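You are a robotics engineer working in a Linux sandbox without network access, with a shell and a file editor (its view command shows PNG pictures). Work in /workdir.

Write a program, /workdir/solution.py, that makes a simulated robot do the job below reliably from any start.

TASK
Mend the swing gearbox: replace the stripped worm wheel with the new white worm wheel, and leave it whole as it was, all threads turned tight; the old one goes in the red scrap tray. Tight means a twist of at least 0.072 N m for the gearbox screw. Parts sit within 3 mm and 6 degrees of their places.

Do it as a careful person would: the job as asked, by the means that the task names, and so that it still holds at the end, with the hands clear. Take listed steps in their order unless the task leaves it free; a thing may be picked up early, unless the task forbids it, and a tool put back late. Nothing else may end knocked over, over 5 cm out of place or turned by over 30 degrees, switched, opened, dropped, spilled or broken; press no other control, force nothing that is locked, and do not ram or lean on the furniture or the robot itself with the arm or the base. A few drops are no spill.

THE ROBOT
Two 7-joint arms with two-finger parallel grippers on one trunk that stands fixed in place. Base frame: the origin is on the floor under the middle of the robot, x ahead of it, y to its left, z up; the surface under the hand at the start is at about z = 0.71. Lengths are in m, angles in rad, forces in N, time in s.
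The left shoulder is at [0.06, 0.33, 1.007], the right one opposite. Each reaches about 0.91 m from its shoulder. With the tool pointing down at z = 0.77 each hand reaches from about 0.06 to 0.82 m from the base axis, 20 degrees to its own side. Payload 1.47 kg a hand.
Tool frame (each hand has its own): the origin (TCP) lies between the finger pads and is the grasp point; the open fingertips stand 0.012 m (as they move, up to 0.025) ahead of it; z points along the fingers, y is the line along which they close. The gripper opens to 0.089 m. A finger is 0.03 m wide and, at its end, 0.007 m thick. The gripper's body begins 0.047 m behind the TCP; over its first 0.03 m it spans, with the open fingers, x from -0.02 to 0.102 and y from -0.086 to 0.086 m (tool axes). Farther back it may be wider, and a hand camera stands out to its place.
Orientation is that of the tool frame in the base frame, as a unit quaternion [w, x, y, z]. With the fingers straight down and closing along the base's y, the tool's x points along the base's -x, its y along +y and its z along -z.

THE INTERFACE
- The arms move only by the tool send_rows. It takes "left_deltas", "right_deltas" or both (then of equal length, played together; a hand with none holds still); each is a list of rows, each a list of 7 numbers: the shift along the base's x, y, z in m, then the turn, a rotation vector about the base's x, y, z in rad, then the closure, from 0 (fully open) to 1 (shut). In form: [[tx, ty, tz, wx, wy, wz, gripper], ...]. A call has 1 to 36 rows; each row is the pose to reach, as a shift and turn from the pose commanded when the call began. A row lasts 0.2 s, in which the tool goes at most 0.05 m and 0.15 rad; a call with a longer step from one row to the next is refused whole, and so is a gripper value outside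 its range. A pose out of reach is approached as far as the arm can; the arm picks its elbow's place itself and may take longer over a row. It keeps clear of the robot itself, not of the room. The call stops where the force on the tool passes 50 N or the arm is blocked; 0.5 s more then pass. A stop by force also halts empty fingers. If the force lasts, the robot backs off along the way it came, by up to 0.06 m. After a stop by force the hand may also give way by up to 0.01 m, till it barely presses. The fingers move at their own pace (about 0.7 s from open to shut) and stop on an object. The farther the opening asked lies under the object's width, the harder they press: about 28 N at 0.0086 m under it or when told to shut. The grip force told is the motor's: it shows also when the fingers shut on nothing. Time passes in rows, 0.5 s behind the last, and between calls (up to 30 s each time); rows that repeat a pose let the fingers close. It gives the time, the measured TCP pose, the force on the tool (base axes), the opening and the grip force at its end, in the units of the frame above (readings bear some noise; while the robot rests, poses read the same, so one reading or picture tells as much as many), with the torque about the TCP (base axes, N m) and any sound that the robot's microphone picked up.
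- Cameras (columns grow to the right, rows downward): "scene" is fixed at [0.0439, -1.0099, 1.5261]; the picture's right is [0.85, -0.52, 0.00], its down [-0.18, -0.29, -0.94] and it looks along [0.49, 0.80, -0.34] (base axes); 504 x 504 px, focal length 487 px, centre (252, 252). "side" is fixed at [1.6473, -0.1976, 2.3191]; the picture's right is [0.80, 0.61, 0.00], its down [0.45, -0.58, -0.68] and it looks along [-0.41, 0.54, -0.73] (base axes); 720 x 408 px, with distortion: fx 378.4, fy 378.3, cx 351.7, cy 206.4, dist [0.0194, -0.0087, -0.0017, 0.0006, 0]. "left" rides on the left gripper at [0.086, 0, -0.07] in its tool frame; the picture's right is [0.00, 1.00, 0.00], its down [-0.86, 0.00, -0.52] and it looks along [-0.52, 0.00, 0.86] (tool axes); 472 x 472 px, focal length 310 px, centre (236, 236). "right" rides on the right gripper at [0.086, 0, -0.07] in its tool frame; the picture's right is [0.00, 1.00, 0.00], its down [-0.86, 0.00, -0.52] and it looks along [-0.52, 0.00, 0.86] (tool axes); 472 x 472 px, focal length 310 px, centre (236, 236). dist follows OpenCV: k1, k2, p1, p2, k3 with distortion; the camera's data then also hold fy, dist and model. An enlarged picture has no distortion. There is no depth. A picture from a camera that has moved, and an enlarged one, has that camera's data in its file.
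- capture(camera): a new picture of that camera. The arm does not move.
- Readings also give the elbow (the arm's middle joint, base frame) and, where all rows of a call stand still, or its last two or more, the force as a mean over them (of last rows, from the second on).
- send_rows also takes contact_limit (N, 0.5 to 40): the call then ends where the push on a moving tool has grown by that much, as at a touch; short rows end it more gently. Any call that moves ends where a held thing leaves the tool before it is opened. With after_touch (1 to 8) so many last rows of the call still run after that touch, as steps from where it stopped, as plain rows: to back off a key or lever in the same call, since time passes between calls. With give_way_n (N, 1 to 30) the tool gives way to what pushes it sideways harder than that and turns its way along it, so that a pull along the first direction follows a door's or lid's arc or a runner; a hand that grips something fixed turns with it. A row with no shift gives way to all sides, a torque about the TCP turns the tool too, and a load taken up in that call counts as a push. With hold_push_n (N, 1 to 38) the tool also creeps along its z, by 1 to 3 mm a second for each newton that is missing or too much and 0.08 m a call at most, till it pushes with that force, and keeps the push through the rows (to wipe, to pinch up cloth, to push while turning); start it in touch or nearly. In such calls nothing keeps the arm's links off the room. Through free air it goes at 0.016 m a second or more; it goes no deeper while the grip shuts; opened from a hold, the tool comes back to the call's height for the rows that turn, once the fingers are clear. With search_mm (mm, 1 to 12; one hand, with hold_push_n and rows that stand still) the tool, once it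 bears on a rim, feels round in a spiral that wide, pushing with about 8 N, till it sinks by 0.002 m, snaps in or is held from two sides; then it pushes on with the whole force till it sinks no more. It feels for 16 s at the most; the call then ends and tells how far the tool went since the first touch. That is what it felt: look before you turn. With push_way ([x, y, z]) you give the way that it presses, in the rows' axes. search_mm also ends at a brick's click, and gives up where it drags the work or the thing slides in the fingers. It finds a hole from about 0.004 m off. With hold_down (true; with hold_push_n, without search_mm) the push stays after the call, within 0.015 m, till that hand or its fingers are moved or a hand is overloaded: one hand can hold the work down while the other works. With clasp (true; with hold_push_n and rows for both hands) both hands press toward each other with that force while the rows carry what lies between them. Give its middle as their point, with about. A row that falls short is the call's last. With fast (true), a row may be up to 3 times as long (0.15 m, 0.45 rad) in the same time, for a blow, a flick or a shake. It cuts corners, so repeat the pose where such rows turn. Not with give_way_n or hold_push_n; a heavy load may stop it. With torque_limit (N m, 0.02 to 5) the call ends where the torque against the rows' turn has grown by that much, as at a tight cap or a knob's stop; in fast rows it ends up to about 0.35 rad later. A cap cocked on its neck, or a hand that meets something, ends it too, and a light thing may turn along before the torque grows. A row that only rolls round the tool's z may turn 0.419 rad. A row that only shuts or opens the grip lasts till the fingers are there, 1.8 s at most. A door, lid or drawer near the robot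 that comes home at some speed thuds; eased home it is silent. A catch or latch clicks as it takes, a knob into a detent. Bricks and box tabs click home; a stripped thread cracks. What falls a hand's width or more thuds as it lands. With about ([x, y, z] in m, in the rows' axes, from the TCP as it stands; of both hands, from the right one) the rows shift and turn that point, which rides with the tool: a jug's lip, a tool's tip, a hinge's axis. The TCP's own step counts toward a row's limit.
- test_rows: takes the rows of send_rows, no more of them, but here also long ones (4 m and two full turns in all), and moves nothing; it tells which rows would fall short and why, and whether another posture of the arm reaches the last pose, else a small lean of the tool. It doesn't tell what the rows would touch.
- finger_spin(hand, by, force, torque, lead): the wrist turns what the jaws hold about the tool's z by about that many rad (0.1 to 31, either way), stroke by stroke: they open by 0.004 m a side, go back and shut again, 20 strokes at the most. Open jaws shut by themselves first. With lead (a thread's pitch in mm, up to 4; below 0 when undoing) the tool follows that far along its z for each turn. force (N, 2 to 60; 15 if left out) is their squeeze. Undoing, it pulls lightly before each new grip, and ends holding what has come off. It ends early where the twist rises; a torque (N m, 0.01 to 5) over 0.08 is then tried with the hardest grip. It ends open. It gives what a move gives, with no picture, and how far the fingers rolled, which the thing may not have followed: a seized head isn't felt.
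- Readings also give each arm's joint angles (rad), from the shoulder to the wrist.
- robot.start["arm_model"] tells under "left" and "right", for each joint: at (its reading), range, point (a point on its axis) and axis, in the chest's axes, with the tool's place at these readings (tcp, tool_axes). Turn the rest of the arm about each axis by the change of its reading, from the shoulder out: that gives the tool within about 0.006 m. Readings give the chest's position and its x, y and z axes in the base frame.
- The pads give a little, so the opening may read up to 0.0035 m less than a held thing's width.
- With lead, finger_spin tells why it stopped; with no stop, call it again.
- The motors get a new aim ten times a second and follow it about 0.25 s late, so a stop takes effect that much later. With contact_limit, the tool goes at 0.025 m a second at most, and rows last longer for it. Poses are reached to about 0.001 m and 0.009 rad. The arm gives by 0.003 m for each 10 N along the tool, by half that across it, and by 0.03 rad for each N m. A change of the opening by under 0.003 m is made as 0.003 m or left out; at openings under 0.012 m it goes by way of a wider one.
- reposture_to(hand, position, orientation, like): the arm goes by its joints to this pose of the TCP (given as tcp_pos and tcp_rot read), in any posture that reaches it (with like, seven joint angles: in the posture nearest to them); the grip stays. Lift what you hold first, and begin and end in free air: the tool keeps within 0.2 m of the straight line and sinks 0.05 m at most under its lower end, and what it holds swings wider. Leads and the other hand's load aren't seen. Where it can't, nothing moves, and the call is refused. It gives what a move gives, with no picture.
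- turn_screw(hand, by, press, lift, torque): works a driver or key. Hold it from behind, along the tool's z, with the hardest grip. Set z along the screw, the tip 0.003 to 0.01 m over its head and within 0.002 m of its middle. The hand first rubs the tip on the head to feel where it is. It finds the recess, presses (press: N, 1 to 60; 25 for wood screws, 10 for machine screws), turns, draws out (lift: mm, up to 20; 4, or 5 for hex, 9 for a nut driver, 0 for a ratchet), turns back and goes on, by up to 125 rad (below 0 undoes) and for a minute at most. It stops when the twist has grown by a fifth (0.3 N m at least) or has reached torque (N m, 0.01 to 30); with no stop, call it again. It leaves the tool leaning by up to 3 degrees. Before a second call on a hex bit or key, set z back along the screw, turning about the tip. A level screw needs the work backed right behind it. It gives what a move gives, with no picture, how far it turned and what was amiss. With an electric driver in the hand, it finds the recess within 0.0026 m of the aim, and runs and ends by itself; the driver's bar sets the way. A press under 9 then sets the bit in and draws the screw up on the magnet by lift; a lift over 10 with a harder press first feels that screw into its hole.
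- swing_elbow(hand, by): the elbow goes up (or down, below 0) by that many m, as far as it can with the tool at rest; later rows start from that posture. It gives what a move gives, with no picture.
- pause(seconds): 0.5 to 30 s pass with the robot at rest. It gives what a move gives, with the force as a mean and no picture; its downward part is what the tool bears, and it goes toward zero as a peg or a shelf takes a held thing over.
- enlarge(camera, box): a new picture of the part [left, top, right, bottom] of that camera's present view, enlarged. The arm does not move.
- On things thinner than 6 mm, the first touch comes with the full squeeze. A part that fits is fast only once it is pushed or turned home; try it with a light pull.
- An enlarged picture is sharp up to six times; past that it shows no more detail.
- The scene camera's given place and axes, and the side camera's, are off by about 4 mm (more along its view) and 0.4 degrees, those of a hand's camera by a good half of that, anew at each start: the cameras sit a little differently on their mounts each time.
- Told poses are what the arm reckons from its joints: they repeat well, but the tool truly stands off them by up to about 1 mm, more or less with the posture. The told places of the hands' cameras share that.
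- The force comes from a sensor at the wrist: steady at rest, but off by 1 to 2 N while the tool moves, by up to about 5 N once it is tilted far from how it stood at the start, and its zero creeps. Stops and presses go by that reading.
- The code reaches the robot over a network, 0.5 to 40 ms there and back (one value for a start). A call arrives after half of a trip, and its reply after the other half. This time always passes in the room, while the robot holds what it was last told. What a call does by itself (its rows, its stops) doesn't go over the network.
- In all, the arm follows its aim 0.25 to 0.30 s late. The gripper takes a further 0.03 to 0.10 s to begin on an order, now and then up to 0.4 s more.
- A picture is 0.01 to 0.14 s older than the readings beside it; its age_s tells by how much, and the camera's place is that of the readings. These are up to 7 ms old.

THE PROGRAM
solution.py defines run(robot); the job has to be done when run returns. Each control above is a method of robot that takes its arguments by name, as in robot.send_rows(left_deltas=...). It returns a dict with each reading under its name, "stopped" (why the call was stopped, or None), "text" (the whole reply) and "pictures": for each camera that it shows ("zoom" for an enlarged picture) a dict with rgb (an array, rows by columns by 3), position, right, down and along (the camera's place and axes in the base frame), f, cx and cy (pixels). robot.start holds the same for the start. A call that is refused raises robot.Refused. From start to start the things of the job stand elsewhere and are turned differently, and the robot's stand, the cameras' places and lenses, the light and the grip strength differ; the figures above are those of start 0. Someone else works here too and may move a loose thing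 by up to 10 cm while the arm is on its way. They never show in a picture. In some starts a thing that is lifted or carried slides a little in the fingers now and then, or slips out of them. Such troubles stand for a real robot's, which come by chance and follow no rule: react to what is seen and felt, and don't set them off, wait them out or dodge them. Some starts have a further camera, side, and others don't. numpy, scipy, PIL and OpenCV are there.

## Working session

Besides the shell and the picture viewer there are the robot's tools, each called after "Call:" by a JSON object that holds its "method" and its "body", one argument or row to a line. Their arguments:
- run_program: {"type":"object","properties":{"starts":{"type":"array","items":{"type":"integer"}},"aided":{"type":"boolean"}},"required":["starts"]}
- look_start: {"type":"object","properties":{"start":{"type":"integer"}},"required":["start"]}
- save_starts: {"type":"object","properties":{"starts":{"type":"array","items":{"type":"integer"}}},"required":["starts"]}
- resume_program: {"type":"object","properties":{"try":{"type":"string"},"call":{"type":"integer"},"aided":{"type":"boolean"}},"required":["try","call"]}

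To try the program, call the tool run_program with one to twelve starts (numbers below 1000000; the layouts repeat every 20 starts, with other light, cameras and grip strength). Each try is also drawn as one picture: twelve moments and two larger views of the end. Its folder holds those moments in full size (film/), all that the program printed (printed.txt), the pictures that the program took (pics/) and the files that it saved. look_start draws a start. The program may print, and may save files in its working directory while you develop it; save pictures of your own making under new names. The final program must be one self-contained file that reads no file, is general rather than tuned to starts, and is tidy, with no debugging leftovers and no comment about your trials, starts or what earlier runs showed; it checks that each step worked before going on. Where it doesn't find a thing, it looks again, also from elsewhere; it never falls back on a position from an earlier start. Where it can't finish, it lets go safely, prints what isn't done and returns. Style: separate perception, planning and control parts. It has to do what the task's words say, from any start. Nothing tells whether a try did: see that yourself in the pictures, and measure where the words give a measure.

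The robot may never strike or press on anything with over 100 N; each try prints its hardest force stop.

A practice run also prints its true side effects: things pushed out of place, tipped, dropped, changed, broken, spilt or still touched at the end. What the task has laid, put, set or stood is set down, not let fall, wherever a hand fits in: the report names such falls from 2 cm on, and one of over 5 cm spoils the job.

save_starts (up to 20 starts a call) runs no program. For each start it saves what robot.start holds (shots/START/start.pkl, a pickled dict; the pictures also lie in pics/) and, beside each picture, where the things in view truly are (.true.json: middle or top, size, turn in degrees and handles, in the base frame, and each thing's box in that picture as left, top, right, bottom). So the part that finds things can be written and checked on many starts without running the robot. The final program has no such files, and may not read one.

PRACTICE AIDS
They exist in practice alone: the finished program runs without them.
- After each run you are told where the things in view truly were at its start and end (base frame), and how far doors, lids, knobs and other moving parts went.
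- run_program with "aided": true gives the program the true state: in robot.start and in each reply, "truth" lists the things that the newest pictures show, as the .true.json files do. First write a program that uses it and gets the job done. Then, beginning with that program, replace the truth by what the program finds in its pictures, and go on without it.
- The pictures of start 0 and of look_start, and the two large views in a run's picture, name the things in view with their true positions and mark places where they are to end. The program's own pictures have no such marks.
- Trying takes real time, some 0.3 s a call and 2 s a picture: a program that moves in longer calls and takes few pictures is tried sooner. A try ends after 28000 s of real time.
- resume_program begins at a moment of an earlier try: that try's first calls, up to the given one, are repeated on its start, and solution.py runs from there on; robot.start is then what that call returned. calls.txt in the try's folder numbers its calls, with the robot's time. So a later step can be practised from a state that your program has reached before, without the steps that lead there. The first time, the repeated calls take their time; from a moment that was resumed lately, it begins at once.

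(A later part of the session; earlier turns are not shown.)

```bash
cd /workdir && sed -n 1,540p src/e_job.py
```

```text
# ---------------------------------------------------------------------------------------------
# Keeping track of the things on the bench
# ---------------------------------------------------------------------------------------------

@dataclass
class Standing:
    """A loose part: its top, the heading to grip it with, and whether its height is made sure of.

    A part that has been handled counts as fallen until it is seen to stand upright.
    """
    top: np.ndarray
    heading: float
    gauged: bool = False
    fallen: bool = True


class Scout:
    """Takes the hands' cameras round the bench and keeps what they have shown.

    A part that is not among the loose ones sits on the spindle. lifts tells for each screw in the
    gearbox how far it stands over its seat; racked names the screws that stand in the rack; a screw
    is among the loose parts only when it has gone astray. cradle is how the screwdriver lies in its
    place on the board, and driver is how it was last seen.
    """

    def __init__(self, left, right):
        self.left, self.right = left, right
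        self.gearbox = self.cradle = self.driver = self.bench = None
        self.lifts = {0: 0.0, 1: 0.0, 2: 0.0}
        self.racked = set()
        self.loose = {}
        self.spots = {}
        self.blocked = []

    def search(self, arm, name, near, recognise):
        """Look around a place from one lookout after the other till recognise(view) finds a thing."""
        for place, heading in lookouts(arm.side, near[:2]):
            arm.travel(place, heading)
            found = recognise(arm.look())
            if found is not None:
                return found
        raise Missing(f"the {name} is not to be seen")

    def search_gearbox(self, near):
        def recognise(view):
            for top, _ in find_part(view, KNOB, at(near, KNOB.seat + KNOB.height), 0.3, count=4):
                close = self.right.look(at(top, HEAD_TOP), 0.075)
                top, score = find_part(close, KNOB, top, 0.008)[0]
                if score > 0.6 and find_pattern(close, SCREW_LAYOUT, self.marks(), top[:2], 0.006).count >= 2:
                    return top[:2]
            return None

        centre = self.search(self.right, "gearbox", near, recognise)
        for side in (1.2, 0.5, -0.5, -1.2):
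            seen = self.sight_gearbox(centre, None, 0.012, azimuth("right", centre) + side)[1]
            if seen.count == 3:
                return seen
        raise Missing("the gearbox's three screws are not to be seen")

    def search_part(self, arm, part, near):
        def recognise(view):
            seen = [find_part(arm.look(top, 0.04), part, top, 0.008)[0]
                    for top, _ in find_part(view, part, near, 0.22, count=3)
                    if all(length(top[:2] - other[:2]) > 0.02 for other in self.others(part))]
            top, score = max(seen, key=lambda sighting: sighting[1], default=(None, 0))
            return top if score > 0.8 else None

        return self.search(arm, part.name, near, recognise)

    def search_fallen(self, arm, part, near):
        """Search the bench for a part that may lie any way, passing over the things that are known."""
        rack = laid_out(RACK_LAYOUT, rack_place(self.cradle), self.cradle.direction)
        known = [*self.others(part), *(at(rack[screw], RACK_TOP) for screw in self.racked),
                 *(at(hole, HEAD_TOP) for hole in self.gearbox.holes),
                 *(at(self.driver.butt + along * unit(self.driver.direction), DRIVER_AXIS)
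                   for along in np.arange(0.01, 0.2, 0.01))]

        def is_new(view, place):
            apart = min(length(view.ground(view.pixel(top), place[2]) - place[:2]) for top in known)
            return apart > 0.01 and place[0] < easel(self.cradle) - 0.02

        def recognise(view):
            places = [place for place in find_oddments(view, part, near, 0.22, count=20) if is_new(view, place)]
            seen = [self.make_out([arm.look(place, 0.035)], part, place) for place in places[:6]]
            best = max(filter(None, seen), key=lambda lying: lying.score, default=None)
            return best and best.middle

        return self.search(arm, part.name, near, recognise)

    def make_out(self, views, part, near):
        """How a part lies around a place, or None."""
        lying = find_lying(views, part, near, 0.016, floors_at(near[:2], self.gearbox, self.cradle))
        return lying if lying.score > 0.75 else None

    def obstacles(self, part):
        return obstacles(self.gearbox, self.cradle, self.others(part))

    def others(self, part):
        """The tops of the loose parts but one."""
        return [standing.top for other, standing in self.loose.items() if other is not part]

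    def lose(self, part, near):
        """Note that a part lies somewhere around a place."""
        self.loose[part] = Standing(at(near, TABLE + part.height), np.pi)

    def search_driver(self, near):
        return self.search(self.right, "screwdriver", near, lambda view: find_driver(view, near, 0.3))

    def search_tray(self, near):
        return self.search(self.left, "tray", near, lambda view: find_tray(view, near, 0.3))

    def survey(self):
        """Find what the job needs, calibrate the right camera, and choose where to put parts down."""
        arm = self.right
        self.gearbox = self.search_gearbox(WORK_AREAS["right"])
        heading = square_heading(self.gearbox, azimuth("right", self.gearbox.centre) + np.pi / 2)
        arm.level += arm.feel_top(at(self.gearbox.centre, KNOB.seat + KNOB.height), heading)
        arm.stay(1)
        arm.sync()
        if not arm.camera.calibrate([self.inspect(heading), self.inspect(heading - np.pi)]):
            raise Unfinished("two views of the gearbox do not agree")

        self.driver = self.search_driver(WORK_AREAS["right"])
        self.cradle = self.locate_driver()
        on_board = at(board_spot(self.cradle), BOARD_TOP + NEW_WHEEL.height)
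        self.loose[NEW_WHEEL] = Standing(self.search_part(arm, NEW_WHEEL, on_board), np.pi, fallen=False)

        front = np.array([self.cradle.butt[0] - 0.1, self.gearbox.centre[1]])
        place = within_reach("right", front - [0.04, 0], LOOKOUT)
        arm.travel(place, nearest_heading("right", place, np.pi), gap=0)
        grid = Grid(front, 0.3, 0.003)
        self.bench = grid, clutter(arm.look(), grid)

        self.inspect()
        for part in (OLD_WHEEL, COVER, COLLAR, KNOB, NEW_WHEEL):
            self.choose_spot(part)

    def spots_for(self, part, places, sides=("right",)):
        """The free spots for a part, if the other parts are at some places."""
        def room(thing):
            return 0.055 if thing is COVER else 0.02

        taken = [(place, room(other)) for other, place in places.items() if other is not part]
        taken += [(spot, 0.04) for spot in self.blocked]
        return free_spots(*self.bench, self.gearbox, self.cradle, taken, room(part), sides)

    def choose_spot(self, part):
        self.spots[part] = self.spots_for(part, self.spots, ("left", "right") if part is OLD_WHEEL else ("right",))[0]

    def marks(self):
        """What there is to see at each of the gearbox's three screw holes, and at what height."""
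        hole = (THREADED_HOLE, HOUSING_TOP) if COVER in self.loose else (COVERED_HOLE, PLATE_TOP)
        return [(SCREW.rims, HEAD_TOP + self.lifts[screw]) if screw in self.lifts else hole for screw in range(3)]

    def sight(self, layout, marks, near, within, axis, heading):
        """Look straight down on a place for a pattern; returns view and pattern."""
        arm = self.right
        arm.travel(inspection_place("right", near[:2], heading, near[2]), heading)
        view = arm.look(near, within + 0.05)
        return view, find_pattern(view, layout, marks, near[:2], within, axis)

    def sight_gearbox(self, near, axis, within, heading):
        return self.sight(SCREW_LAYOUT, self.marks(), at(near, PLATE_TOP), within, axis, heading)

    def inspect(self, heading=None):
        """Take the gearbox's place anew, looking round for it if it is gone; returns view and pattern."""
        known = self.gearbox
        heading = work_heading(known) if heading is None else heading
        view, seen = self.sight_gearbox(known.centre, known.axis, 0.012, heading)
        for guess in surroundings(known.centre, 0.08) if seen.count < 2 else ():
            seen = self.sight_gearbox(guess, known.axis, 0.05, heading)[1]
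            if seen.count == 3:
                view, seen = self.sight_gearbox(seen.centre, seen.axis, 0.012, heading)
                break
        if seen.count < 2:
            raise Unfinished("the gearbox is not to be seen")
        self.gearbox = seen
        return view, seen

    def inspect_rack(self):
        """The screw rack as it is now, and the heading to work at it with."""
        marks = [(SCREW.rims, BOARD_TOP + SCREW.height) if screw in self.racked else (PLAIN_HOLE, RACK_TOP)
                 for screw in range(3)]
        near, axis = at(rack_place(self.cradle), RACK_TOP), self.cradle.direction
        for aside, within in ((0, 0.014), (1, 0.014), (-1, 0.014), (0, 0.06)):
            heading = nearest_heading("right", near, axis + aside)
            seen = self.sight(RACK_LAYOUT, marks, near, within, axis, heading)[1]
            if seen.count == 3 or aside and seen.count == 2:
                return seen, heading
        raise Missing("the screw rack is not to be seen")

    def inspect_cover(self):
        """The loose cover's pose, by its three screw holes."""
        plate = self.loose[COVER].top + (PLATE - COVER.height) * UP
        for aside in (0, 1.2, -1.2):
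            heading = nearest_heading("right", plate, self.loose[COVER].heading + aside)
            seen = self.sight(SCREW_LAYOUT, [(PLAIN_HOLE, plate[2])] * 3, plate, 0.005, None, heading)[1]
            if seen.count == 3:
                return seen
        raise Missing("the cover's screw holes are not to be seen")

    def hover(self, arm, part, top, aside=0.0):
        """Look at a part from above its top or from beside that; returns view, top and score."""
        heading = nearest_heading(arm.side, top, self.loose[part].heading)
        across = unit(heading + np.pi / 2)
        place = at(top[:2] - aside * across * np.sign(across @ unit(azimuth(arm.side, top))), top[2] + HOVER)
        arm.travel(place, heading, CRUISE if length(top[:2] - arm.aim[:2]) > 0.07 else 0, part.open_gap)
        view = arm.look(top, 0.035)
        return (view, *find_part(view, part, top, 0.018)[0])

    def locate(self, arm, part):
        """Take the place of a loose part anew, and leave the hand hovering over it."""
        known = self.loose[part]
        for _ in range(5):
            view, top, score = self.hover(arm, part, known.top)
            if score > 0.8 and known.gauged and length(top - known.top) < 0.009:
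                known.top = top
                return known
            if score > 0.8:
                side_view, side_top, score = self.hover(arm, part, top, aside=0.06)
                top = crossing([(view, top), (side_view, side_top)])
            known.gauged = score > 0.8 and -0.005 < top[2] - part.height - TABLE < 0.03
            known.top = top if known.gauged else self.search_part(arm, part, known.top)
        raise Missing(f"the {part.name} is not to be seen from close by")

    def locate_fallen(self, arm, part):
        """How a part lies; it is searched for if it is not where it was.

        Only the right camera is calibrated well enough for its views from two sides to be joined.
        """
        known = self.loose[part]
        for _ in range(3):
            near, views = at(known.top, TABLE + part.shape.width / 2), []
            for heading in azimuth(arm.side, near) + np.array([-1.0, 1.2] if arm is self.right else [-1.0]):
                arm.travel(inspection_place(arm.side, near[:2], heading, near[2] + 0.03), heading, gap=0)
                views.append(arm.look(near, 0.04))
            lying = self.make_out(views, part, near)
            if lying:
                known.top = lying.middle + (part.height - part.shape.extent(0)) * UP
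                return lying
            known.top = self.search_fallen(arm, part, near)
        raise Missing(f"the {part.name} is not to be seen from close by")

    def locate_driver(self):
        """Take the lying driver's place anew, and leave the right hand hovering over its handle."""
        for _ in range(4):
            known = self.driver
            reverse = is_reversed(known)
            place, heading = handle_pose(known, 0.022 + 0.06 * reverse, reverse)
            self.right.travel(within_reach("right", place, place[2] + 0.13), heading, gap=0.052)
            seen = find_driver(self.right.look(), known.butt, 0.15)
            self.driver = seen or self.search_driver(known.butt)
            if seen and length(seen.butt - known.butt) < 0.01:
                return seen
        raise Missing("the screwdriver is not to be seen from close by")


# ---------------------------------------------------------------------------------------------
# Handling the parts
# ---------------------------------------------------------------------------------------------

SNAP_WAY = 0.0015
ROUNDS = 7


class Gleaner:
    """Picks up a part that has fallen, whichever way it lies, and turns it over bit by bit.

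    middle is where the middle of the part last seized is in the tool's axes.
    """

    def __init__(self, scout):
        self.scout, self.right = scout, scout.right
        self.carried = self.middle = None
        self.misses = 0

    def next_pinch(self, arm, part, lying):
        """The best grip on a part, or the next best for each time that the fingers have missed."""
        choices = pinches(arm.side, part, lying, self.scout.obstacles(part))
        self.misses += 1
        return choices[(self.misses - 1) % len(choices)]

    def seize(self, arm, part, lying):
        """Grip a fallen part and lift it; returns the grip."""
        pinch = self.next_pinch(arm, part, lying)
        gap = pinch.width + (0.009 if part is SCREW else 0.013)
        arm.travel(pinch.place + 0.035 * UP, pinch.heading, gap=gap)
        if arm.touch(pinch.place, 2, slow=0.035):
            arm.move(arm.aim + 0.001 * UP, steady=True)
        if arm.place[2] < pinch.place[2] + 0.004:
            arm.grip(0)
        if not arm.holds(pinch.width, play=0.0025 + 0.2 * pinch.width * abs(np.sin(pinch.twist))):
            arm.grip(gap)
            raise Missing(f"the fingers do not get at the fallen {part.name}")
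        self.carried, self.misses = (arm, part), 0
        self.middle = (lying.middle - arm.place) @ arm.axes * [1, pinch.twist != 0, 1]
        arm.rise(arm.aim[2] + 0.03, step=0.01)
        return pinch

    def lean_way(self, points, angle):
        """The first of some points, and a heading, at which the right hand can lean with the seized part."""
        arm = self.right
        for point, heading in leaning_ways(points, self.middle, angle, self.scout.obstacles(self.carried[1])):
            if arm.can_follow([arm.pose(*leaning(point + rise * UP, self.middle, heading, share * angle))
                               for rise, share in ((0.1, 0), (0.05, 0.5), (0.05, 1), (0, 1))]):
                return point[:2], heading
        raise Unfinished("there is no room to turn a fallen part over")

    def lean_over(self, point, heading, angle):
        """Bring the seized part's middle to a point, with the fingers raised by an angle."""
        arm = self.carried[0]
        arm.travel(leaning(point + 0.02 * UP, self.middle, heading, 0)[0], heading)
        arm.move(*leaning(point + 0.02 * UP, self.middle, heading, angle))
        arm.move(arm.aim - 0.02 * UP, dwell=2)
        arm.unloaded = arm.force

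    def withdraw(self):
        """Open the fingers and draw them back along themselves."""
        arm = self.carried[0]
        self.carried = None
        arm.grip(arm.opening + 0.009)
        arm.move(arm.aim - 0.035 * arm.axes[:, 2], step=0.01)
        arm.rise(CRUISE)

    def lay(self, xy, heading, angle=0.0):
        """Lower the seized part till it is borne, and let go of it."""
        arm, part = self.carried
        self.lean_over(at(xy, TABLE + 0.04), nearest_heading(arm.side, xy, heading), angle)
        if not arm.touch(arm.aim - 0.042 * UP, 2, slow=np.inf):
            raise Unfinished(f"the {part.name} is not borne where it was to lie")
        self.scout.lose(part, xy)
        self.withdraw()

    def turn_over(self, lying, pinch):
        """Lay the seized part down nearer to upright, or else so that the next grip can turn it."""
        scout, part = self.scout, self.carried[1]
        angle = min(lying.tilt, MOST_LEAN)
        spots = scout.spots_for(part, {other: standing.top[:2] for other, standing in scout.loose.items()})
        xy, heading = self.lean_way([at(spot, TABLE + 0.01) for spot in spots[::25]], angle)
        self.lay(xy, heading + pinch.twist, angle * (pinch.twist == 0))

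    def stand_up(self, part):
        for _ in range(ROUNDS):
            lying = self.scout.locate_fallen(self.right, part)
            if lying.tilt == 0:
                standing = self.scout.loose[part]
                standing.heading, standing.fallen = self.next_pinch(self.right, part, lying).heading, False
                return
            self.turn_over(lying, self.seize(self.right, part, lying))
        raise Unfinished(f"the {part.name} does not stand up")

    def park(self):
        """Lay the seized part, if there is one, on the bench."""
        if self.carried:
            (arm, part), scout = self.carried, self.scout
            if arm.laden:
                self.lay(scout.spots[OLD_WHEEL if part is SCREW else part], work_heading(scout.gearbox))
            else:
                scout.lose(part, arm.place)
                self.carried = None


class Fitter:
    """Takes parts off the spindle, stands them on the bench, and puts them on the spindle.

    fits tells for each part the hand's heading, from the gearbox's axis, with which it goes on.
    """

    def __init__(self, scout, gleaner):
        self.scout, self.left, self.right, self.gleaner = scout, scout.left, scout.right, gleaner
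        self.fits = {}
        self.carried = None

    def grasp(self, arm, part, top, heading):
        """From above a part, go down around it and grip it."""
        grasp = top + (FINGERTIP - part.depth) * UP
        arm.move(top + (FINGERTIP + 0.012) * UP, heading, np.zeros(3), part.open_gap)
        if arm.touch(grasp, 4) and arm.place[2] > grasp[2] + 0.003:
            raise Unfinished(f"the fingers met something beside the {part.name}")
        arm.grip(0)
        if not arm.holds(part.width):
            arm.grip(part.open_gap)
            raise Missing(f"the fingers did not find the {part.name}")
        arm.hang = arm.place[2] - top[2] + part.height

    def grasp_on_spindle(self, part, heading):
        arm, gearbox = self.right, self.scout.gearbox
        top = at(gearbox.centre, part.seat + part.height)
        arm.travel(at(top, SPINDLE_TOP + FINGERTIP + 0.035), heading, gap=part.open_gap)
        self.grasp(arm, part, top, heading)
        self.fits[part] = arm.measured()[1] - gearbox.axis

    def check_hold(self, part):
        """Make sure that a part is in the right hand and has not slid in it."""
        arm = self.right
        top = arm.place + (FINGERTIP - part.depth) * arm.axes[:, 2]
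        seen, score = find_part(arm.look(top, 0.025), part, top, 0.008, by_colour=False)[0]
        if not arm.holds(part.width):
            raise Slipped(f"the {part.name} is not in the hand")
        if score > 0.7 and length(seen - top) > 0.0025:
            raise Unfinished(f"the {part.name} has slid in the fingers")

    def pull_knob(self):
        """Pull the knob loose with the right hand while the left one holds the gearbox down."""
        left, right = self.left, self.right
        for hold in hold_downs(self.scout.gearbox):
            route = [left.pose(hold.backed_off(*distances), hold.heading, hold.lean, 0)
                     for distances in ((0.1, 0.17), (0.03, 0.03), (0, 0.01))]
            halfway = left.pose((left.aim + route[0][0]) / 2, (left.heading + hold.heading) / 2, hold.lean / 2, 0)
            if left.can_follow([halfway, *route, left.pose(hold.backed_off(0, -0.008), hold.heading, hold.lean)]):
                break
        else:
            raise Unfinished("the left hand cannot get to the gearbox to hold it down")
        self.grasp_on_spindle(KNOB, nearest_heading("right", hold.press, hold.side + np.pi))
        try:
            left.follow(route)
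            if not left.touch(hold.backed_off(0, -0.01), 5):
                raise Unfinished("the left hand does not bear on the gearbox")
            left.stay(7, hold_push_n=24, push_way=[0, 0, -1], hold_down=True)
            seated = right.aim
            if not right.draw_up(0.005, 36, 0.002):
                right.move(seated)
                raise Unfinished("the knob does not come off")
        except Unfinished:
            right.grip(KNOB.open_gap)
            raise
        finally:
            left.follow(route[::-1])
            left.rest()

    def lift_off(self, part):
        """Draw the part in the right hand up off the spindle; one that is held back is left on it."""
        arm, start = self.right, self.right.aim
        if arm.touch(start + 0.012 * UP, 15) or arm.pull > 2.5:
            arm.move(start, step=0.002)
            arm.grip(part.open_gap)
            raise Unfinished(f"the {part.name} does not come off")
        arm.rise(part.clear, step=0.012)
        if not arm.holds(part.width):
            raise Slipped(f"the {part.name} has slipped from the hand")
        self.scout.lose(part, arm.aim)
        self.carried = arm, part

    def take_off(self, part):
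        self.scout.inspect()
        if part is KNOB:
            self.pull_knob()
        else:
            self.grasp_on_spindle(part, work_heading(self.scout.gearbox))
        self.lift_off(part)

    def pick_up(self, arm, part):
        if self.scout.loose[part].fallen and part.shape:
            self.gleaner.stand_up(part)
        self.scout.loose[part].fallen = True
        standing = self.scout.locate(arm, part)
        if part is COVER:
            cover = self.scout.inspect_cover()
            standing.heading = cover_heading(self.scout.gearbox, cover)
            self.fits[part] = standing.heading - cover.axis
            self.scout.locate(arm, part)
        self.grasp(arm, part, standing.top, nearest_heading(arm.side, standing.top, standing.heading))
        if part in self.fits:
            self.fits[part] += wrap(arm.measured()[1] - standing.heading)
        self.carried, self.gleaner.misses = (arm, part), 0
        arm.rise(arm.aim[2] + 0.025, step=0.01)

    def fetch(self, arm, part):
        """Get a part into the hand; if it is not where it was thought, it is next sought elsewhere."""
        scout = self.scout
        if self.carried == (arm, part):
            return
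        if part in scout.loose:
            self.pick_up(arm, part)
            return
        try:
            self.take_off(part)
        except Missing:
            scout.lose(part, scout.gearbox.centre)
            raise

    def set_down(self, xy, floor):
        """Stand the carried part on the bench or in the tray, and see that it stands there."""
        arm, part = self.carried
        z = floor + part.hang
        arm.travel(at(xy, z + 0.045), nearest_heading(arm.side, xy, arm.heading), part.clear)
        if arm.touch(at(xy, z - 0.005), 3) and arm.place[2] > z + 0.012:
            self.scout.blocked.append(xy)
            self.scout.choose_spot(part)
            raise Unfinished(f"something is in the way of the {part.name}")
        standing = self.scout.loose[part] = Standing(at(xy, floor + part.height), arm.measured()[1])
        arm.grip(part.open_gap)
        self.carried = None
        arm.rise(standing.top[2] + HOVER)
        top, score = find_part(arm.look(standing.top, 0.035), part, standing.top, 0.014)[0]
        if score < 0.8:
            raise Unfinished(f"the {part.name} does not stand where it was put")
        standing.top, standing.gauged, standing.fallen = top, True, False

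    def park(self):
        """Stand the carried part on its spot of the bench; one that slipped over the spindle is sought there."""
        if not self.carried:
            return
        (arm, part), scout = self.carried, self.scout
        if arm.holds(part.width):
            self.set_down(scout.spots[part], TABLE)
            return
        self.carried = None
        if length(arm.place[:2] - scout.gearbox.centre) < 0.005:
            del scout.loose[part]
        else:
            scout.lose(part, arm.place)

    def square_cover(self):
        """Turn the cover, held just over the housing, till its edge is in line with the screw holes."""
        arm = self.right
        facing = square_heading(self.scout.gearbox, arm.heading)
        for _ in range(3):
            foot = arm.place - COVER.hang * UP
            seen = find_edge(arm.look(foot + at(PLATE_EDGE * unit(facing), 0), 0.03), foot, PLATE_EDGE, facing)
            if seen is None or abs(facing - seen) < 0.004:
                return
            arm.move(heading=arm.heading + facing - seen, dwell=2, steady=True)

    def put_on(self, part):
        """Bring the carried part to its seat on the spindle; the hand still holds it afterwards."""
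        arm, scout = self.right, self.scout
        gearbox = scout.inspect()[1]
        heading = nearest_heading("right", gearbox.centre, gearbox.axis + self.fits[part]) if part in self.fits else None
        arm.move(at(gearbox.centre, part.clear), heading)
        self.check_hold(part)
        arm.move(at(gearbox.centre, SPINDLE_TOP + 0.004 + part.hang), dwell=1)
        del scout.loose[part]
        self.carried = None
        seat = part.seat + arm.hang
        if part is COVER and arm.feel_down(seat + 0.008, 4, 0.002, borne=False):
            self.square_cover()
            arm.bear(at(-unit(gearbox.axis), 0), 1.5)
        if not arm.feel_down(seat + SNAP_WAY * (part is KNOB), 4, 0.0012 if part is COVER else 0.0025):
```

```bash
cd /workdir && sed -n 540,1077p src/e_job.py
```

```text
        if not arm.feel_down(seat + SNAP_WAY * (part is KNOB), 4, 0.0012 if part is COVER else 0.0025):
            self.lift_off(part)
            raise Unfinished(f"the {part.name} does not go down to its seat")

    def release(self, part):
        self.right.grip(part.open_gap)
        self.right.rise(CRUISE)

    def remove(self, part):
        self.fetch(self.right, part)
        self.park()

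    def mount(self, part):
        self.fetch(self.right, part)
        self.put_on(part)
        self.release(part)

    def mount_cover(self):
        """Put the cover on; see that its holes lie over the threaded ones, and feel that it lies flat."""
        self.mount(COVER)
        housing = self.scout.gearbox
        heading = work_heading(housing)
        seen = self.scout.sight_gearbox(housing.centre, housing.axis, 0.005, heading)[1]
        corner = at(min(laid_out(MOTOR_CORNERS, housing.centre, housing.axis), key=partial(stretch, "right")), PLATE_TOP)
        if (seen.count < 2 or abs(wrap(seen.axis - housing.axis)) > 0.025
                or self.right.feel_top(corner, nearest_heading("right", corner, housing.axis + np.pi / 2)) > 0.001):
            self.grasp_on_spindle(COVER, heading)
            self.lift_off(COVER)
            raise Unfinished("the cover does not sit true on the housing")

    def mount_knob(self):
        """Set the knob on the spindle, press on it till it snaps home, and try it with a light pull."""
        arm = self.right
        if KNOB in self.scout.loose:
            self.mount(KNOB)
        gearbox = self.scout.inspect()[1]
        arm.feel_top(at(gearbox.centre, KNOB.seat + KNOB.height), work_heading(gearbox))
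        arm.press(40, "snap")
        self.grasp_on_spindle(KNOB, arm.heading)
        seated = arm.aim
        fast = not arm.draw_up(0.003, 3, 0.0007)
        arm.move(seated, steady=True)
        self.release(KNOB)
        if not fast:
            raise Unfinished("the knob does not snap home")

    def scrap(self, part):
        """Bring a part to the tray; the right hand puts it within the reach of the left one."""
        scout, left = self.scout, self.left
        if part not in scout.loose or stretch("left", scout.loose[part].top) > 0.675:
            self.remove(part)
        self.right.rest()
        tray = scout.search_tray(WORK_AREAS["left"])
        if scout.loose[part].fallen:
            lying = scout.locate_fallen(left, part)
            if length(lying.middle[:2] - tray) > 0.05:
                self.gleaner.seize(left, part, lying)
                self.gleaner.lay(tray, np.pi)
                scout.locate_fallen(left, part)
        else:
            scout.loose[part].heading = np.pi
            self.fetch(left, part)
            left.rise(part.clear)
            self.set_down(scout.search_tray(tray), TRAY_FLOOR)
        if length(scout.search_tray(tray) - scout.loose[part].top[:2]) > 0.05:
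            raise Unfinished(f"the {part.name} is not in the tray")
        left.rest()


# ---------------------------------------------------------------------------------------------
# Working the screws
# ---------------------------------------------------------------------------------------------

PRESS = 17
TIGHT_TWIST = 0.18


class Screwdriver:
    """Brings the driver into the right hand, works it, and lays it back in its cradle.

    The right hand can pick it up only by the side, but has to work it from behind: the left hand
    holds it by its neck while the right one changes between the two grips.
    """

    def __init__(self, scout):
        self.scout, self.left, self.right = scout, scout.left, scout.right
        self.from_behind = False
        self.tip = DRIVER_REACH * UP

    @property
    def neck(self):
        return handover_place(self.scout.cradle)

    def lift(self, place, heading):
        """Take the lying driver by its handle, with the fingers at a place or as near to it as they get."""
        right = self.right
        right.travel(at(place, DRIVER_AXIS + 0.055), heading)
        if right.touch(place, 4, slow=0.02):
            right.move(right.aim + 0.003 * UP)
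        right.grip(0)
        if not right.holds(HANDLE_WIDTH) or right.place[2] > DRIVER_AXIS + FINGERTIP:
            right.grip(0.052)
            return False
        self.from_behind = False
        right.rise(right.aim[2] + 0.04, step=0.01)
        return True

    def lay(self, place, heading):
        right = self.right
        right.travel(place + 0.035 * UP, heading)
        right.touch(place - 0.005 * UP, 3, slow=0.02)
        right.grip(0.052)
        right.rise(CRUISE)
        self.scout.driver = self.scout.cradle

    def tidy(self):
        """See that the driver lies in its cradle, and bring it there if it does not."""
        cradle = self.scout.cradle
        for along in (0.022, 0.07, 0.022, 0.07):
            seen = self.scout.locate_driver()
            if seen.lies_like(cradle):
                return
            reverse = is_reversed(seen)
            place, heading = handle_pose(seen, along, reverse)
            if self.lift(at(place, TABLE + FINGERTIP - 0.002), heading):
                self.lay(*handle_pose(cradle, along, reverse))
        raise Unfinished("the screwdriver does not lie in its cradle")

    def hand_to_left(self):
        left, right = self.left, self.right
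        if self.from_behind:
            self.raise_tip()
            right.move(self.neck + 0.06 * UP, -np.pi / 2, np.zeros(3))
        else:
            place, lean = crosswise_pose(self.neck)
            right.travel(self.neck + [0.02, -0.19, -0.05], -np.pi / 2)
            right.follow([right.pose(place - [0, 0.05, 0], lean=lean), right.pose(place, lean=lean)])
        left.travel(self.neck + [0, 0.26, 0.02], np.pi / 2, gap=0.06)
        left.move(self.neck + [0, 0.16, 0], lean=[-np.pi / 2, 0, 0])
        left.move(self.neck + [0, 0.06, 0])
        left.touch(self.neck + [0, 0.008, 0], 4)
        left.grip(0)
        if not left.holds(NECK_WIDTH):
            self.withdraw_left()
            raise Missing("the left hand has missed the screwdriver")
        right.grip(0.055)

    def withdraw_left(self):
        self.left.grip(0.06)
        self.left.move(self.neck + [0, 0.16, 0])
        self.left.rest()

    def take_from_left(self, from_behind):
        right = self.right
        place, lean = (self.neck + 0.06 * UP, np.zeros(3)) if from_behind else crosswise_pose(self.neck)
        right.move(place, lean=lean, dwell=2)
        right.grip(0)
        if not right.holds(HANDLE_WIDTH):
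            right.grip(0.055)
            raise Missing("the right hand has missed the screwdriver")
        self.from_behind = from_behind
        self.withdraw_left()

    def fetch(self):
        if not self.left.holds(NECK_WIDTH) and not self.right.holds(HANDLE_WIDTH):
            self.tidy()
            if not self.lift(*handle_pose(self.scout.driver)):
                raise Missing("the fingers did not find the screwdriver")
        if self.right.holds(HANDLE_WIDTH) and not self.from_behind:
            self.hand_to_left()
        if not self.right.holds(HANDLE_WIDTH):
            self.take_from_left(from_behind=True)

    def put_down(self):
        """Lay the driver in its cradle if a hand holds it."""
        right = self.right
        if right.holds(HANDLE_WIDTH) and self.from_behind:
            self.hand_to_left()
        if self.left.holds(NECK_WIDTH):
            self.take_from_left(from_behind=False)
        if right.holds(HANDLE_WIDTH):
            if length(right.lean) > 1:
                right.follow([right.pose(right.aim - [0, 0.05, 0]),
                              right.pose(self.neck + [0.02, -0.19, -0.05], lean=np.zeros(3))])
            self.lay(*handle_pose(self.scout.cradle))

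    @property
    def tip_place(self):
        return self.right.place + self.right.axes @ self.tip

    def bring_tip(self, goal, heading, dwell=0):
        place, lean = driver_pose(goal, self.tip, heading)
        self.right.move(place, heading, lean, dwell=dwell)

    def raise_tip(self):
        self.bring_tip(at(self.tip_place, max(self.tip_place[2], TIP_CRUISE)), self.right.heading)

    def carry_tip(self, goal, heading):
        self.raise_tip()
        self.bring_tip(at(goal, TIP_CRUISE), heading)
        self.bring_tip(goal, heading, dwell=1)

    def measure_tip(self, heading):
        """Find the driver's tip in the tool's axes: its length by touch, the rest by sight."""
        arm, board = self.right, board_spot(self.scout.cradle)
        self.carry_tip(at(board, BOARD_TOP + 0.03), heading)
        if not arm.touch(arm.aim - 0.042 * UP, 2, slow=0.02):
            raise Unfinished("the screwdriver's tip is not to be felt")
        ahead = (arm.place[2] - BOARD_TOP + 0.0005) / -arm.axes[2, 2]
        for aside in (0.02, -0.02):
            self.bring_tip(at(board + aside * unit(heading), BOARD_TOP + 0.06), heading, dwell=1)
            near = arm.place + ahead * arm.axes[:, 2]
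            view = arm.look(near, 0.02)
            pixel = find_tip(view, near)
            if pixel is not None:
                eye, ray = (view.eye - arm.place) @ arm.axes, view.ray(pixel) @ arm.axes
                self.tip = eye + ray * (ahead - eye[2]) / ray[2]
                return
        raise Unfinished("the screwdriver's tip is not to be seen")

    def aim_at(self, screw):
        """Bring the driver's tip just over a screw's head."""
        head = at(self.scout.gearbox.holes[screw], HEAD_TOP + self.scout.lifts[screw])
        heading = azimuth("right", head) + 1.4
        self.measure_tip(heading)
        self.carry_tip(head + 0.03 * UP, heading)
        head, score = find_part(self.right.look(head, 0.02), SCREW, head, 0.006, by_colour=False)[0]
        if score < 0.6:
            raise Unfinished("a screw's head is not to be seen")
        for _ in range(5):
            self.bring_tip(head + 0.006 * UP, heading)
            if length((self.tip_place - head)[:2]) < 0.0008:
                break

    def loosen(self, screw):
        self.aim_at(screw)
        self.right.turn_screw(by=-4, press=PRESS, lift=4)
        self.bring_tip(self.tip_place + 0.02 * UP, self.right.heading)

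    def tighten(self, screw):
        """Drive a screw home and turn on till the wrist feels it tight; tells whether it did."""
        arm, tight = self.right, False
        self.aim_at(screw)
        if "twist" in arm.turn_screw(by=60, press=PRESS, lift=4, torque=0.12):
            slack = arm.twist
            arm.stay(5, hold_push_n=PRESS)
            while arm.roll < 2.85 and arm.twist - slack < TIGHT_TWIST:
                arm.move(heading=arm.heading - 0.1, dwell=1, steady=True)
            tight = arm.twist - slack >= TIGHT_TWIST and self.tip_place[2] < HEAD_TOP
            self.scout.lifts[screw] = 0.0
            arm.move(heading=arm.heading + 0.05, steady=True)
        self.bring_tip(self.tip_place + 0.02 * UP, arm.heading)
        return tight


class Screws:
    """The cover's three screws: the fingers spin and carry them, the driver makes them tight."""

    def __init__(self, scout, fitter, driver):
        self.scout, self.right, self.driver = scout, scout.right, driver
        self.fitter, self.gleaner = fitter, fitter.gleaner
        self.carried = None
        self.slack = [0, 1, 2]

    def sight(self, screw):
        """The gearbox as it is now, with a screw seen in its hole."""
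        gearbox = self.scout.inspect()[1]
        if not gearbox.visible[screw]:
            self.lose(screw, gearbox.holes[screw])
            raise Missing("a screw is not in its hole")
        return gearbox

    def spin(self, screw, way, strokes):
        """Turn a screw by its head, up (way 1) or down (-1), and feel how high it then stands."""
        arm, gap = self.right, SCREW.open_gap
        gearbox = self.sight(screw)
        xy, heading = gearbox.holes[screw], screw_heading(gearbox, screw)
        first, last = (azimuth("right", xy) + end * way * HALF_STROKE for end in (-1, 1))
        over = at(xy, HEAD_TOP + FINGERTIP + 0.014)
        arm.travel(over, heading, SPINDLE_TOP + FINGERTIP + 0.015, gap)
        arm.touch(at(xy, PLATE_TOP + FINGERTIP - 0.003), 3)
        plate = arm.place[2]
        if abs(plate - FINGERTIP - PLATE_TOP) > 0.0025:
            raise Unfinished("the fingers do not get down around a screw's head")
        low = at(xy, plate + 0.0006)
        start, end = (low, low + STROKE_RISE * UP)[::way]
        arm.move(start, steady=True)
        try:
            for _ in range(strokes):
                arm.follow([arm.pose(gap=gap), arm.pose(start, first, gap=gap),
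                            arm.pose(start, first, gap=0), arm.pose(end, last, gap=0)], steady=True)
                if arm.opening < 0.004:
                    break
        except Slipped:
            pass
        finally:
            arm.grip(gap)
        arm.move(over)
        arm.grip(0)
        arm.touch(at(xy, plate + self.scout.lifts[screw] * (way > 0)), 2)
        self.scout.lifts[screw] = float(np.clip(arm.place[2] - plate - 0.003, 0, THREAD))
        arm.rest()

    def undo(self, screw):
        """Turn a screw out of its thread; the driver starts one that the fingers cannot."""
        lifts = self.scout.lifts
        for tries in range(1, 7):
            before = lifts[screw]
            self.spin(screw, 1, max(3, int((THREAD - before) / STROKE_RISE) + 2))
            if lifts[screw] > THREAD - 0.0015:
                return
            if tries >= 3 and lifts[screw] < before + 0.0005:
                self.driver.fetch()
                self.driver.loosen(screw)
                self.driver.put_down()
        raise Unfinished("a screw does not come loose")

    def pluck(self, screw, top, heading):
        """Draw a screw out of its hole by its head; one that is held back is left there."""
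        arm = self.right
        arm.travel(top + (FINGERTIP + 0.03) * UP, heading, gap=SCREW.open_gap)
        self.lose(screw, top)
        self.fitter.grasp(arm, SCREW, top, heading)
        start = arm.aim
        if arm.touch(start + 0.012 * UP, 3) or arm.pull > 2:
            arm.move(start, step=0.002)
            arm.grip(SCREW.open_gap)
            raise Unfinished("a screw does not come out of its hole")
        del self.scout.loose[SCREW]
        self.carried = screw

    def lose(self, screw, near):
        """Note that it is no longer sure where a screw is."""
        self.scout.lifts.pop(screw, None)
        self.scout.racked.discard(screw)
        self.scout.lose(SCREW, near)
        self.carried = None

    def is_in_hole(self, screw):
        """Look whether a screw stands in its hole of the gearbox or of the rack, and note where."""
        scout = self.scout
        scout.lifts[screw] = THREAD
        if scout.inspect()[1].scores[screw] > 0.7:
            return True
        del scout.lifts[screw]
        scout.racked.add(screw)
        if scout.inspect_rack()[0].scores[screw] > 0.7:
            return True
        scout.racked.remove(screw)
        return False

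    def seize_fallen(self):
        """Get the fallen screw into the right hand in such a way that leaning stands it up; returns its tilt."""
        for _ in range(ROUNDS):
            lying = self.scout.locate_fallen(self.right, SCREW)
            pinch = self.gleaner.seize(self.right, SCREW, lying)
            if pinch.twist == 0 and lying.tilt < np.pi / 2:
                return lying.tilt
            self.gleaner.turn_over(lying, pinch)
        raise Unfinished("a fallen screw cannot be turned over")

    def retrieve(self, screw):
        """If a screw has gone astray, find it; one that has fallen is stood in its hole of the gearbox."""
        scout, gleaner = self.scout, self.gleaner
        if SCREW not in scout.loose:
            return
        if not self.is_in_hole(screw):
            tilt, hole = self.seize_fallen(), scout.gearbox.holes[screw]
            heading = gleaner.lean_way([at(hole, PLATE_TOP + 0.008)], tilt)[1]
            beside = hole + 0.006 * unit(bearing(scout.gearbox.centre - hole))
            gleaner.lean_over(at(beside, PLATE_TOP + SCREW.shape.extent(0) + 0.008), heading, tilt)
            self.feel_in(hole - beside, 0.004, rings=4)
            scout.lose(SCREW, hole)
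            gleaner.withdraw()
            self.right.rest()
            if not self.is_in_hole(screw):
                raise Unfinished("a screw does not stay in its hole")
        del scout.loose[SCREW]

    def feel_in(self, shift, depth, rings):
        """Touch the held screw's tip down beside a hole to gauge its length, shift over, and feel it in."""
        arm = self.right
        beside = arm.aim
        if not arm.touch(beside - 0.017 * UP, 2):
            raise Unfinished("a screw's tip is not to be felt")
        rim = arm.place[2]
        arm.follow([arm.pose(at(beside, rim + 0.003)), *[arm.pose(at(beside[:2] + shift, rim + 0.003))] * 2])
        if not arm.feel_down(rim - depth, 2, 0.0012, rings=rings):
            arm.rise(CRUISE)
            raise Unfinished("a screw does not go into its hole")

    def insert(self, hole, depth, beside, heading):
        """Stand the carried screw in a hole; beside is a direction in which the hole's rim is wide."""
        arm, offset = self.right, 0.008 * unit(beside)
        arm.travel(hole + at(offset, arm.hang + 0.012), heading)
        if not arm.holds(SCREW.width):
            raise Slipped("a screw has slipped from the hand")
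        self.feel_in(-offset, depth, rings=2)
        arm.grip(SCREW.open_gap)
        self.carried = None
        arm.rise(CRUISE)

    def park(self):
        """Stand the carried screw, if there is one, in the rack."""
        screw = self.carried
        if screw is not None and self.right.holds(SCREW.width):
            rack, heading = self.scout.inspect_rack()
            inward = rack.axis + np.pi * (screw == 2)
            self.insert(at(rack.holes[screw], RACK_TOP), RACK_TOP - BOARD_TOP, inward, heading)
            self.scout.racked.add(screw)
        elif screw is not None:
            self.lose(screw, self.right.place)

    def take_out(self, screw):
        scout = self.scout
        self.retrieve(screw)
        if screw in scout.lifts:
            self.undo(screw)
            gearbox = self.sight(screw)
            self.pluck(screw, at(gearbox.holes[screw], HEAD_TOP + THREAD), screw_heading(gearbox, screw))
        self.park()

    def put_in(self, screw):
        """Stand a screw in its hole of the gearbox, unless it is there."""
        scout = self.scout
        self.retrieve(screw)
        if screw in scout.racked:
            rack, heading = scout.inspect_rack()
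            self.pluck(screw, at(rack.places[screw], BOARD_TOP + SCREW.height), heading)
        if self.carried is not None:
            gearbox = scout.inspect()[1]
            hole = gearbox.holes[screw]
            self.insert(at(hole, PLATE_TOP), PLATE_TOP - SCREW.seat, bearing(gearbox.centre - hole),
                        screw_heading(gearbox, screw))
            scout.lifts[screw] = THREAD

    def run_down(self, screw):
        """Spin a screw most of the way home."""
        lifts = self.scout.lifts
        self.put_in(screw)
        for _ in range(3):
            self.spin(screw, -1, int(lifts[screw] / STROKE_RISE) - 1)
            if lifts[screw] < THREAD / 2:
                self.sight(screw)
                return
        raise Unfinished("a screw does not take its thread")

    def tighten(self):
        if self.slack:
            self.scout.inspect()
            self.driver.fetch()
        while self.slack:
            if not any(self.driver.tighten(self.slack[0]) for _ in range(2)):
                raise Unfinished("a screw could not be turned tight")
            del self.slack[0]
        self.driver.put_down()


# ---------------------------------------------------------------------------------------------
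# The job
# ---------------------------------------------------------------------------------------------

ATTEMPTS = 6


class Job:
    """The steps of the repair in their order; each can be begun again after the hands let go."""

    def __init__(self, robot):
        self.troubles = (Unfinished, robot.Refused)
        self.left, self.right = Arm(robot, "left"), Arm(robot, "right")
        self.scout = Scout(self.left, self.right)
        self.gleaner = Gleaner(self.scout)
        self.fitter = Fitter(self.scout, self.gleaner)
        self.driver = Screwdriver(self.scout)
        self.screws = Screws(self.scout, self.fitter, self.driver)

    def steps(self):
        fitter, screws = self.fitter, self.screws
        return [
            ("find the gearbox, the new wheel and the screwdriver", self.survey),
            ("stand the new wheel ready on the bench", partial(fitter.remove, NEW_WHEEL)),
            ("pull off the knob", partial(fitter.remove, KNOB)),
            *((f"take out screw {screw + 1}", partial(screws.take_out, screw)) for screw in range(3)),
            ("lift off the cover", partial(fitter.remove, COVER)),
            ("take out the collar", partial(fitter.remove, COLLAR)),
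            ("take out the stripped wheel and put it in the tray", partial(fitter.scrap, OLD_WHEEL)),
            ("put in the new wheel", partial(fitter.mount, NEW_WHEEL)),
            ("put in the collar", partial(fitter.mount, COLLAR)),
            ("put on the cover", fitter.mount_cover),
            *((f"put in screw {screw + 1}", partial(screws.put_in, screw)) for screw in range(3)),
            *((f"run down screw {screw + 1}", partial(screws.run_down, screw)) for screw in range(3)),
            ("turn the screws tight", screws.tighten),
            ("press on the knob", fitter.mount_knob),
            ("see that the screwdriver is back in its cradle", self.driver.tidy),
        ]

    def survey(self):
        self.left.rest()
        self.right.rest()
        self.scout.survey()

    def tried(self, action):
        """Do an action; tells whether it worked, and prints why if it did not."""
        try:
            action()
        except self.troubles as trouble:
            print(f"Trouble: {trouble}.")
            return False
        return True

    def let_go(self):
        """Put down whatever the hands hold, and bring them clear of the work."""
        for arm in (self.left, self.right):
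            arm.stay(3)
        for action in (self.gleaner.park, self.fitter.park, self.screws.park, self.driver.put_down,
                       self.left.rest, self.right.rest):
            any(self.tried(action) for _ in range(2))

    def attempt(self, step):
        for _ in range(ATTEMPTS):
            if self.tried(step):
                return True
            self.let_go()
        return False

    def run(self, steps):
        for done, (_, step) in enumerate(steps):
            if not self.attempt(step):
                print("Not done: " + "; ".join(name for name, _ in steps[done:]) + ".")
                return
        self.tried(self.right.rest)
        print("The gearbox is mended.")


def run(robot):
    job = Job(robot)
    job.run(job.steps())
```

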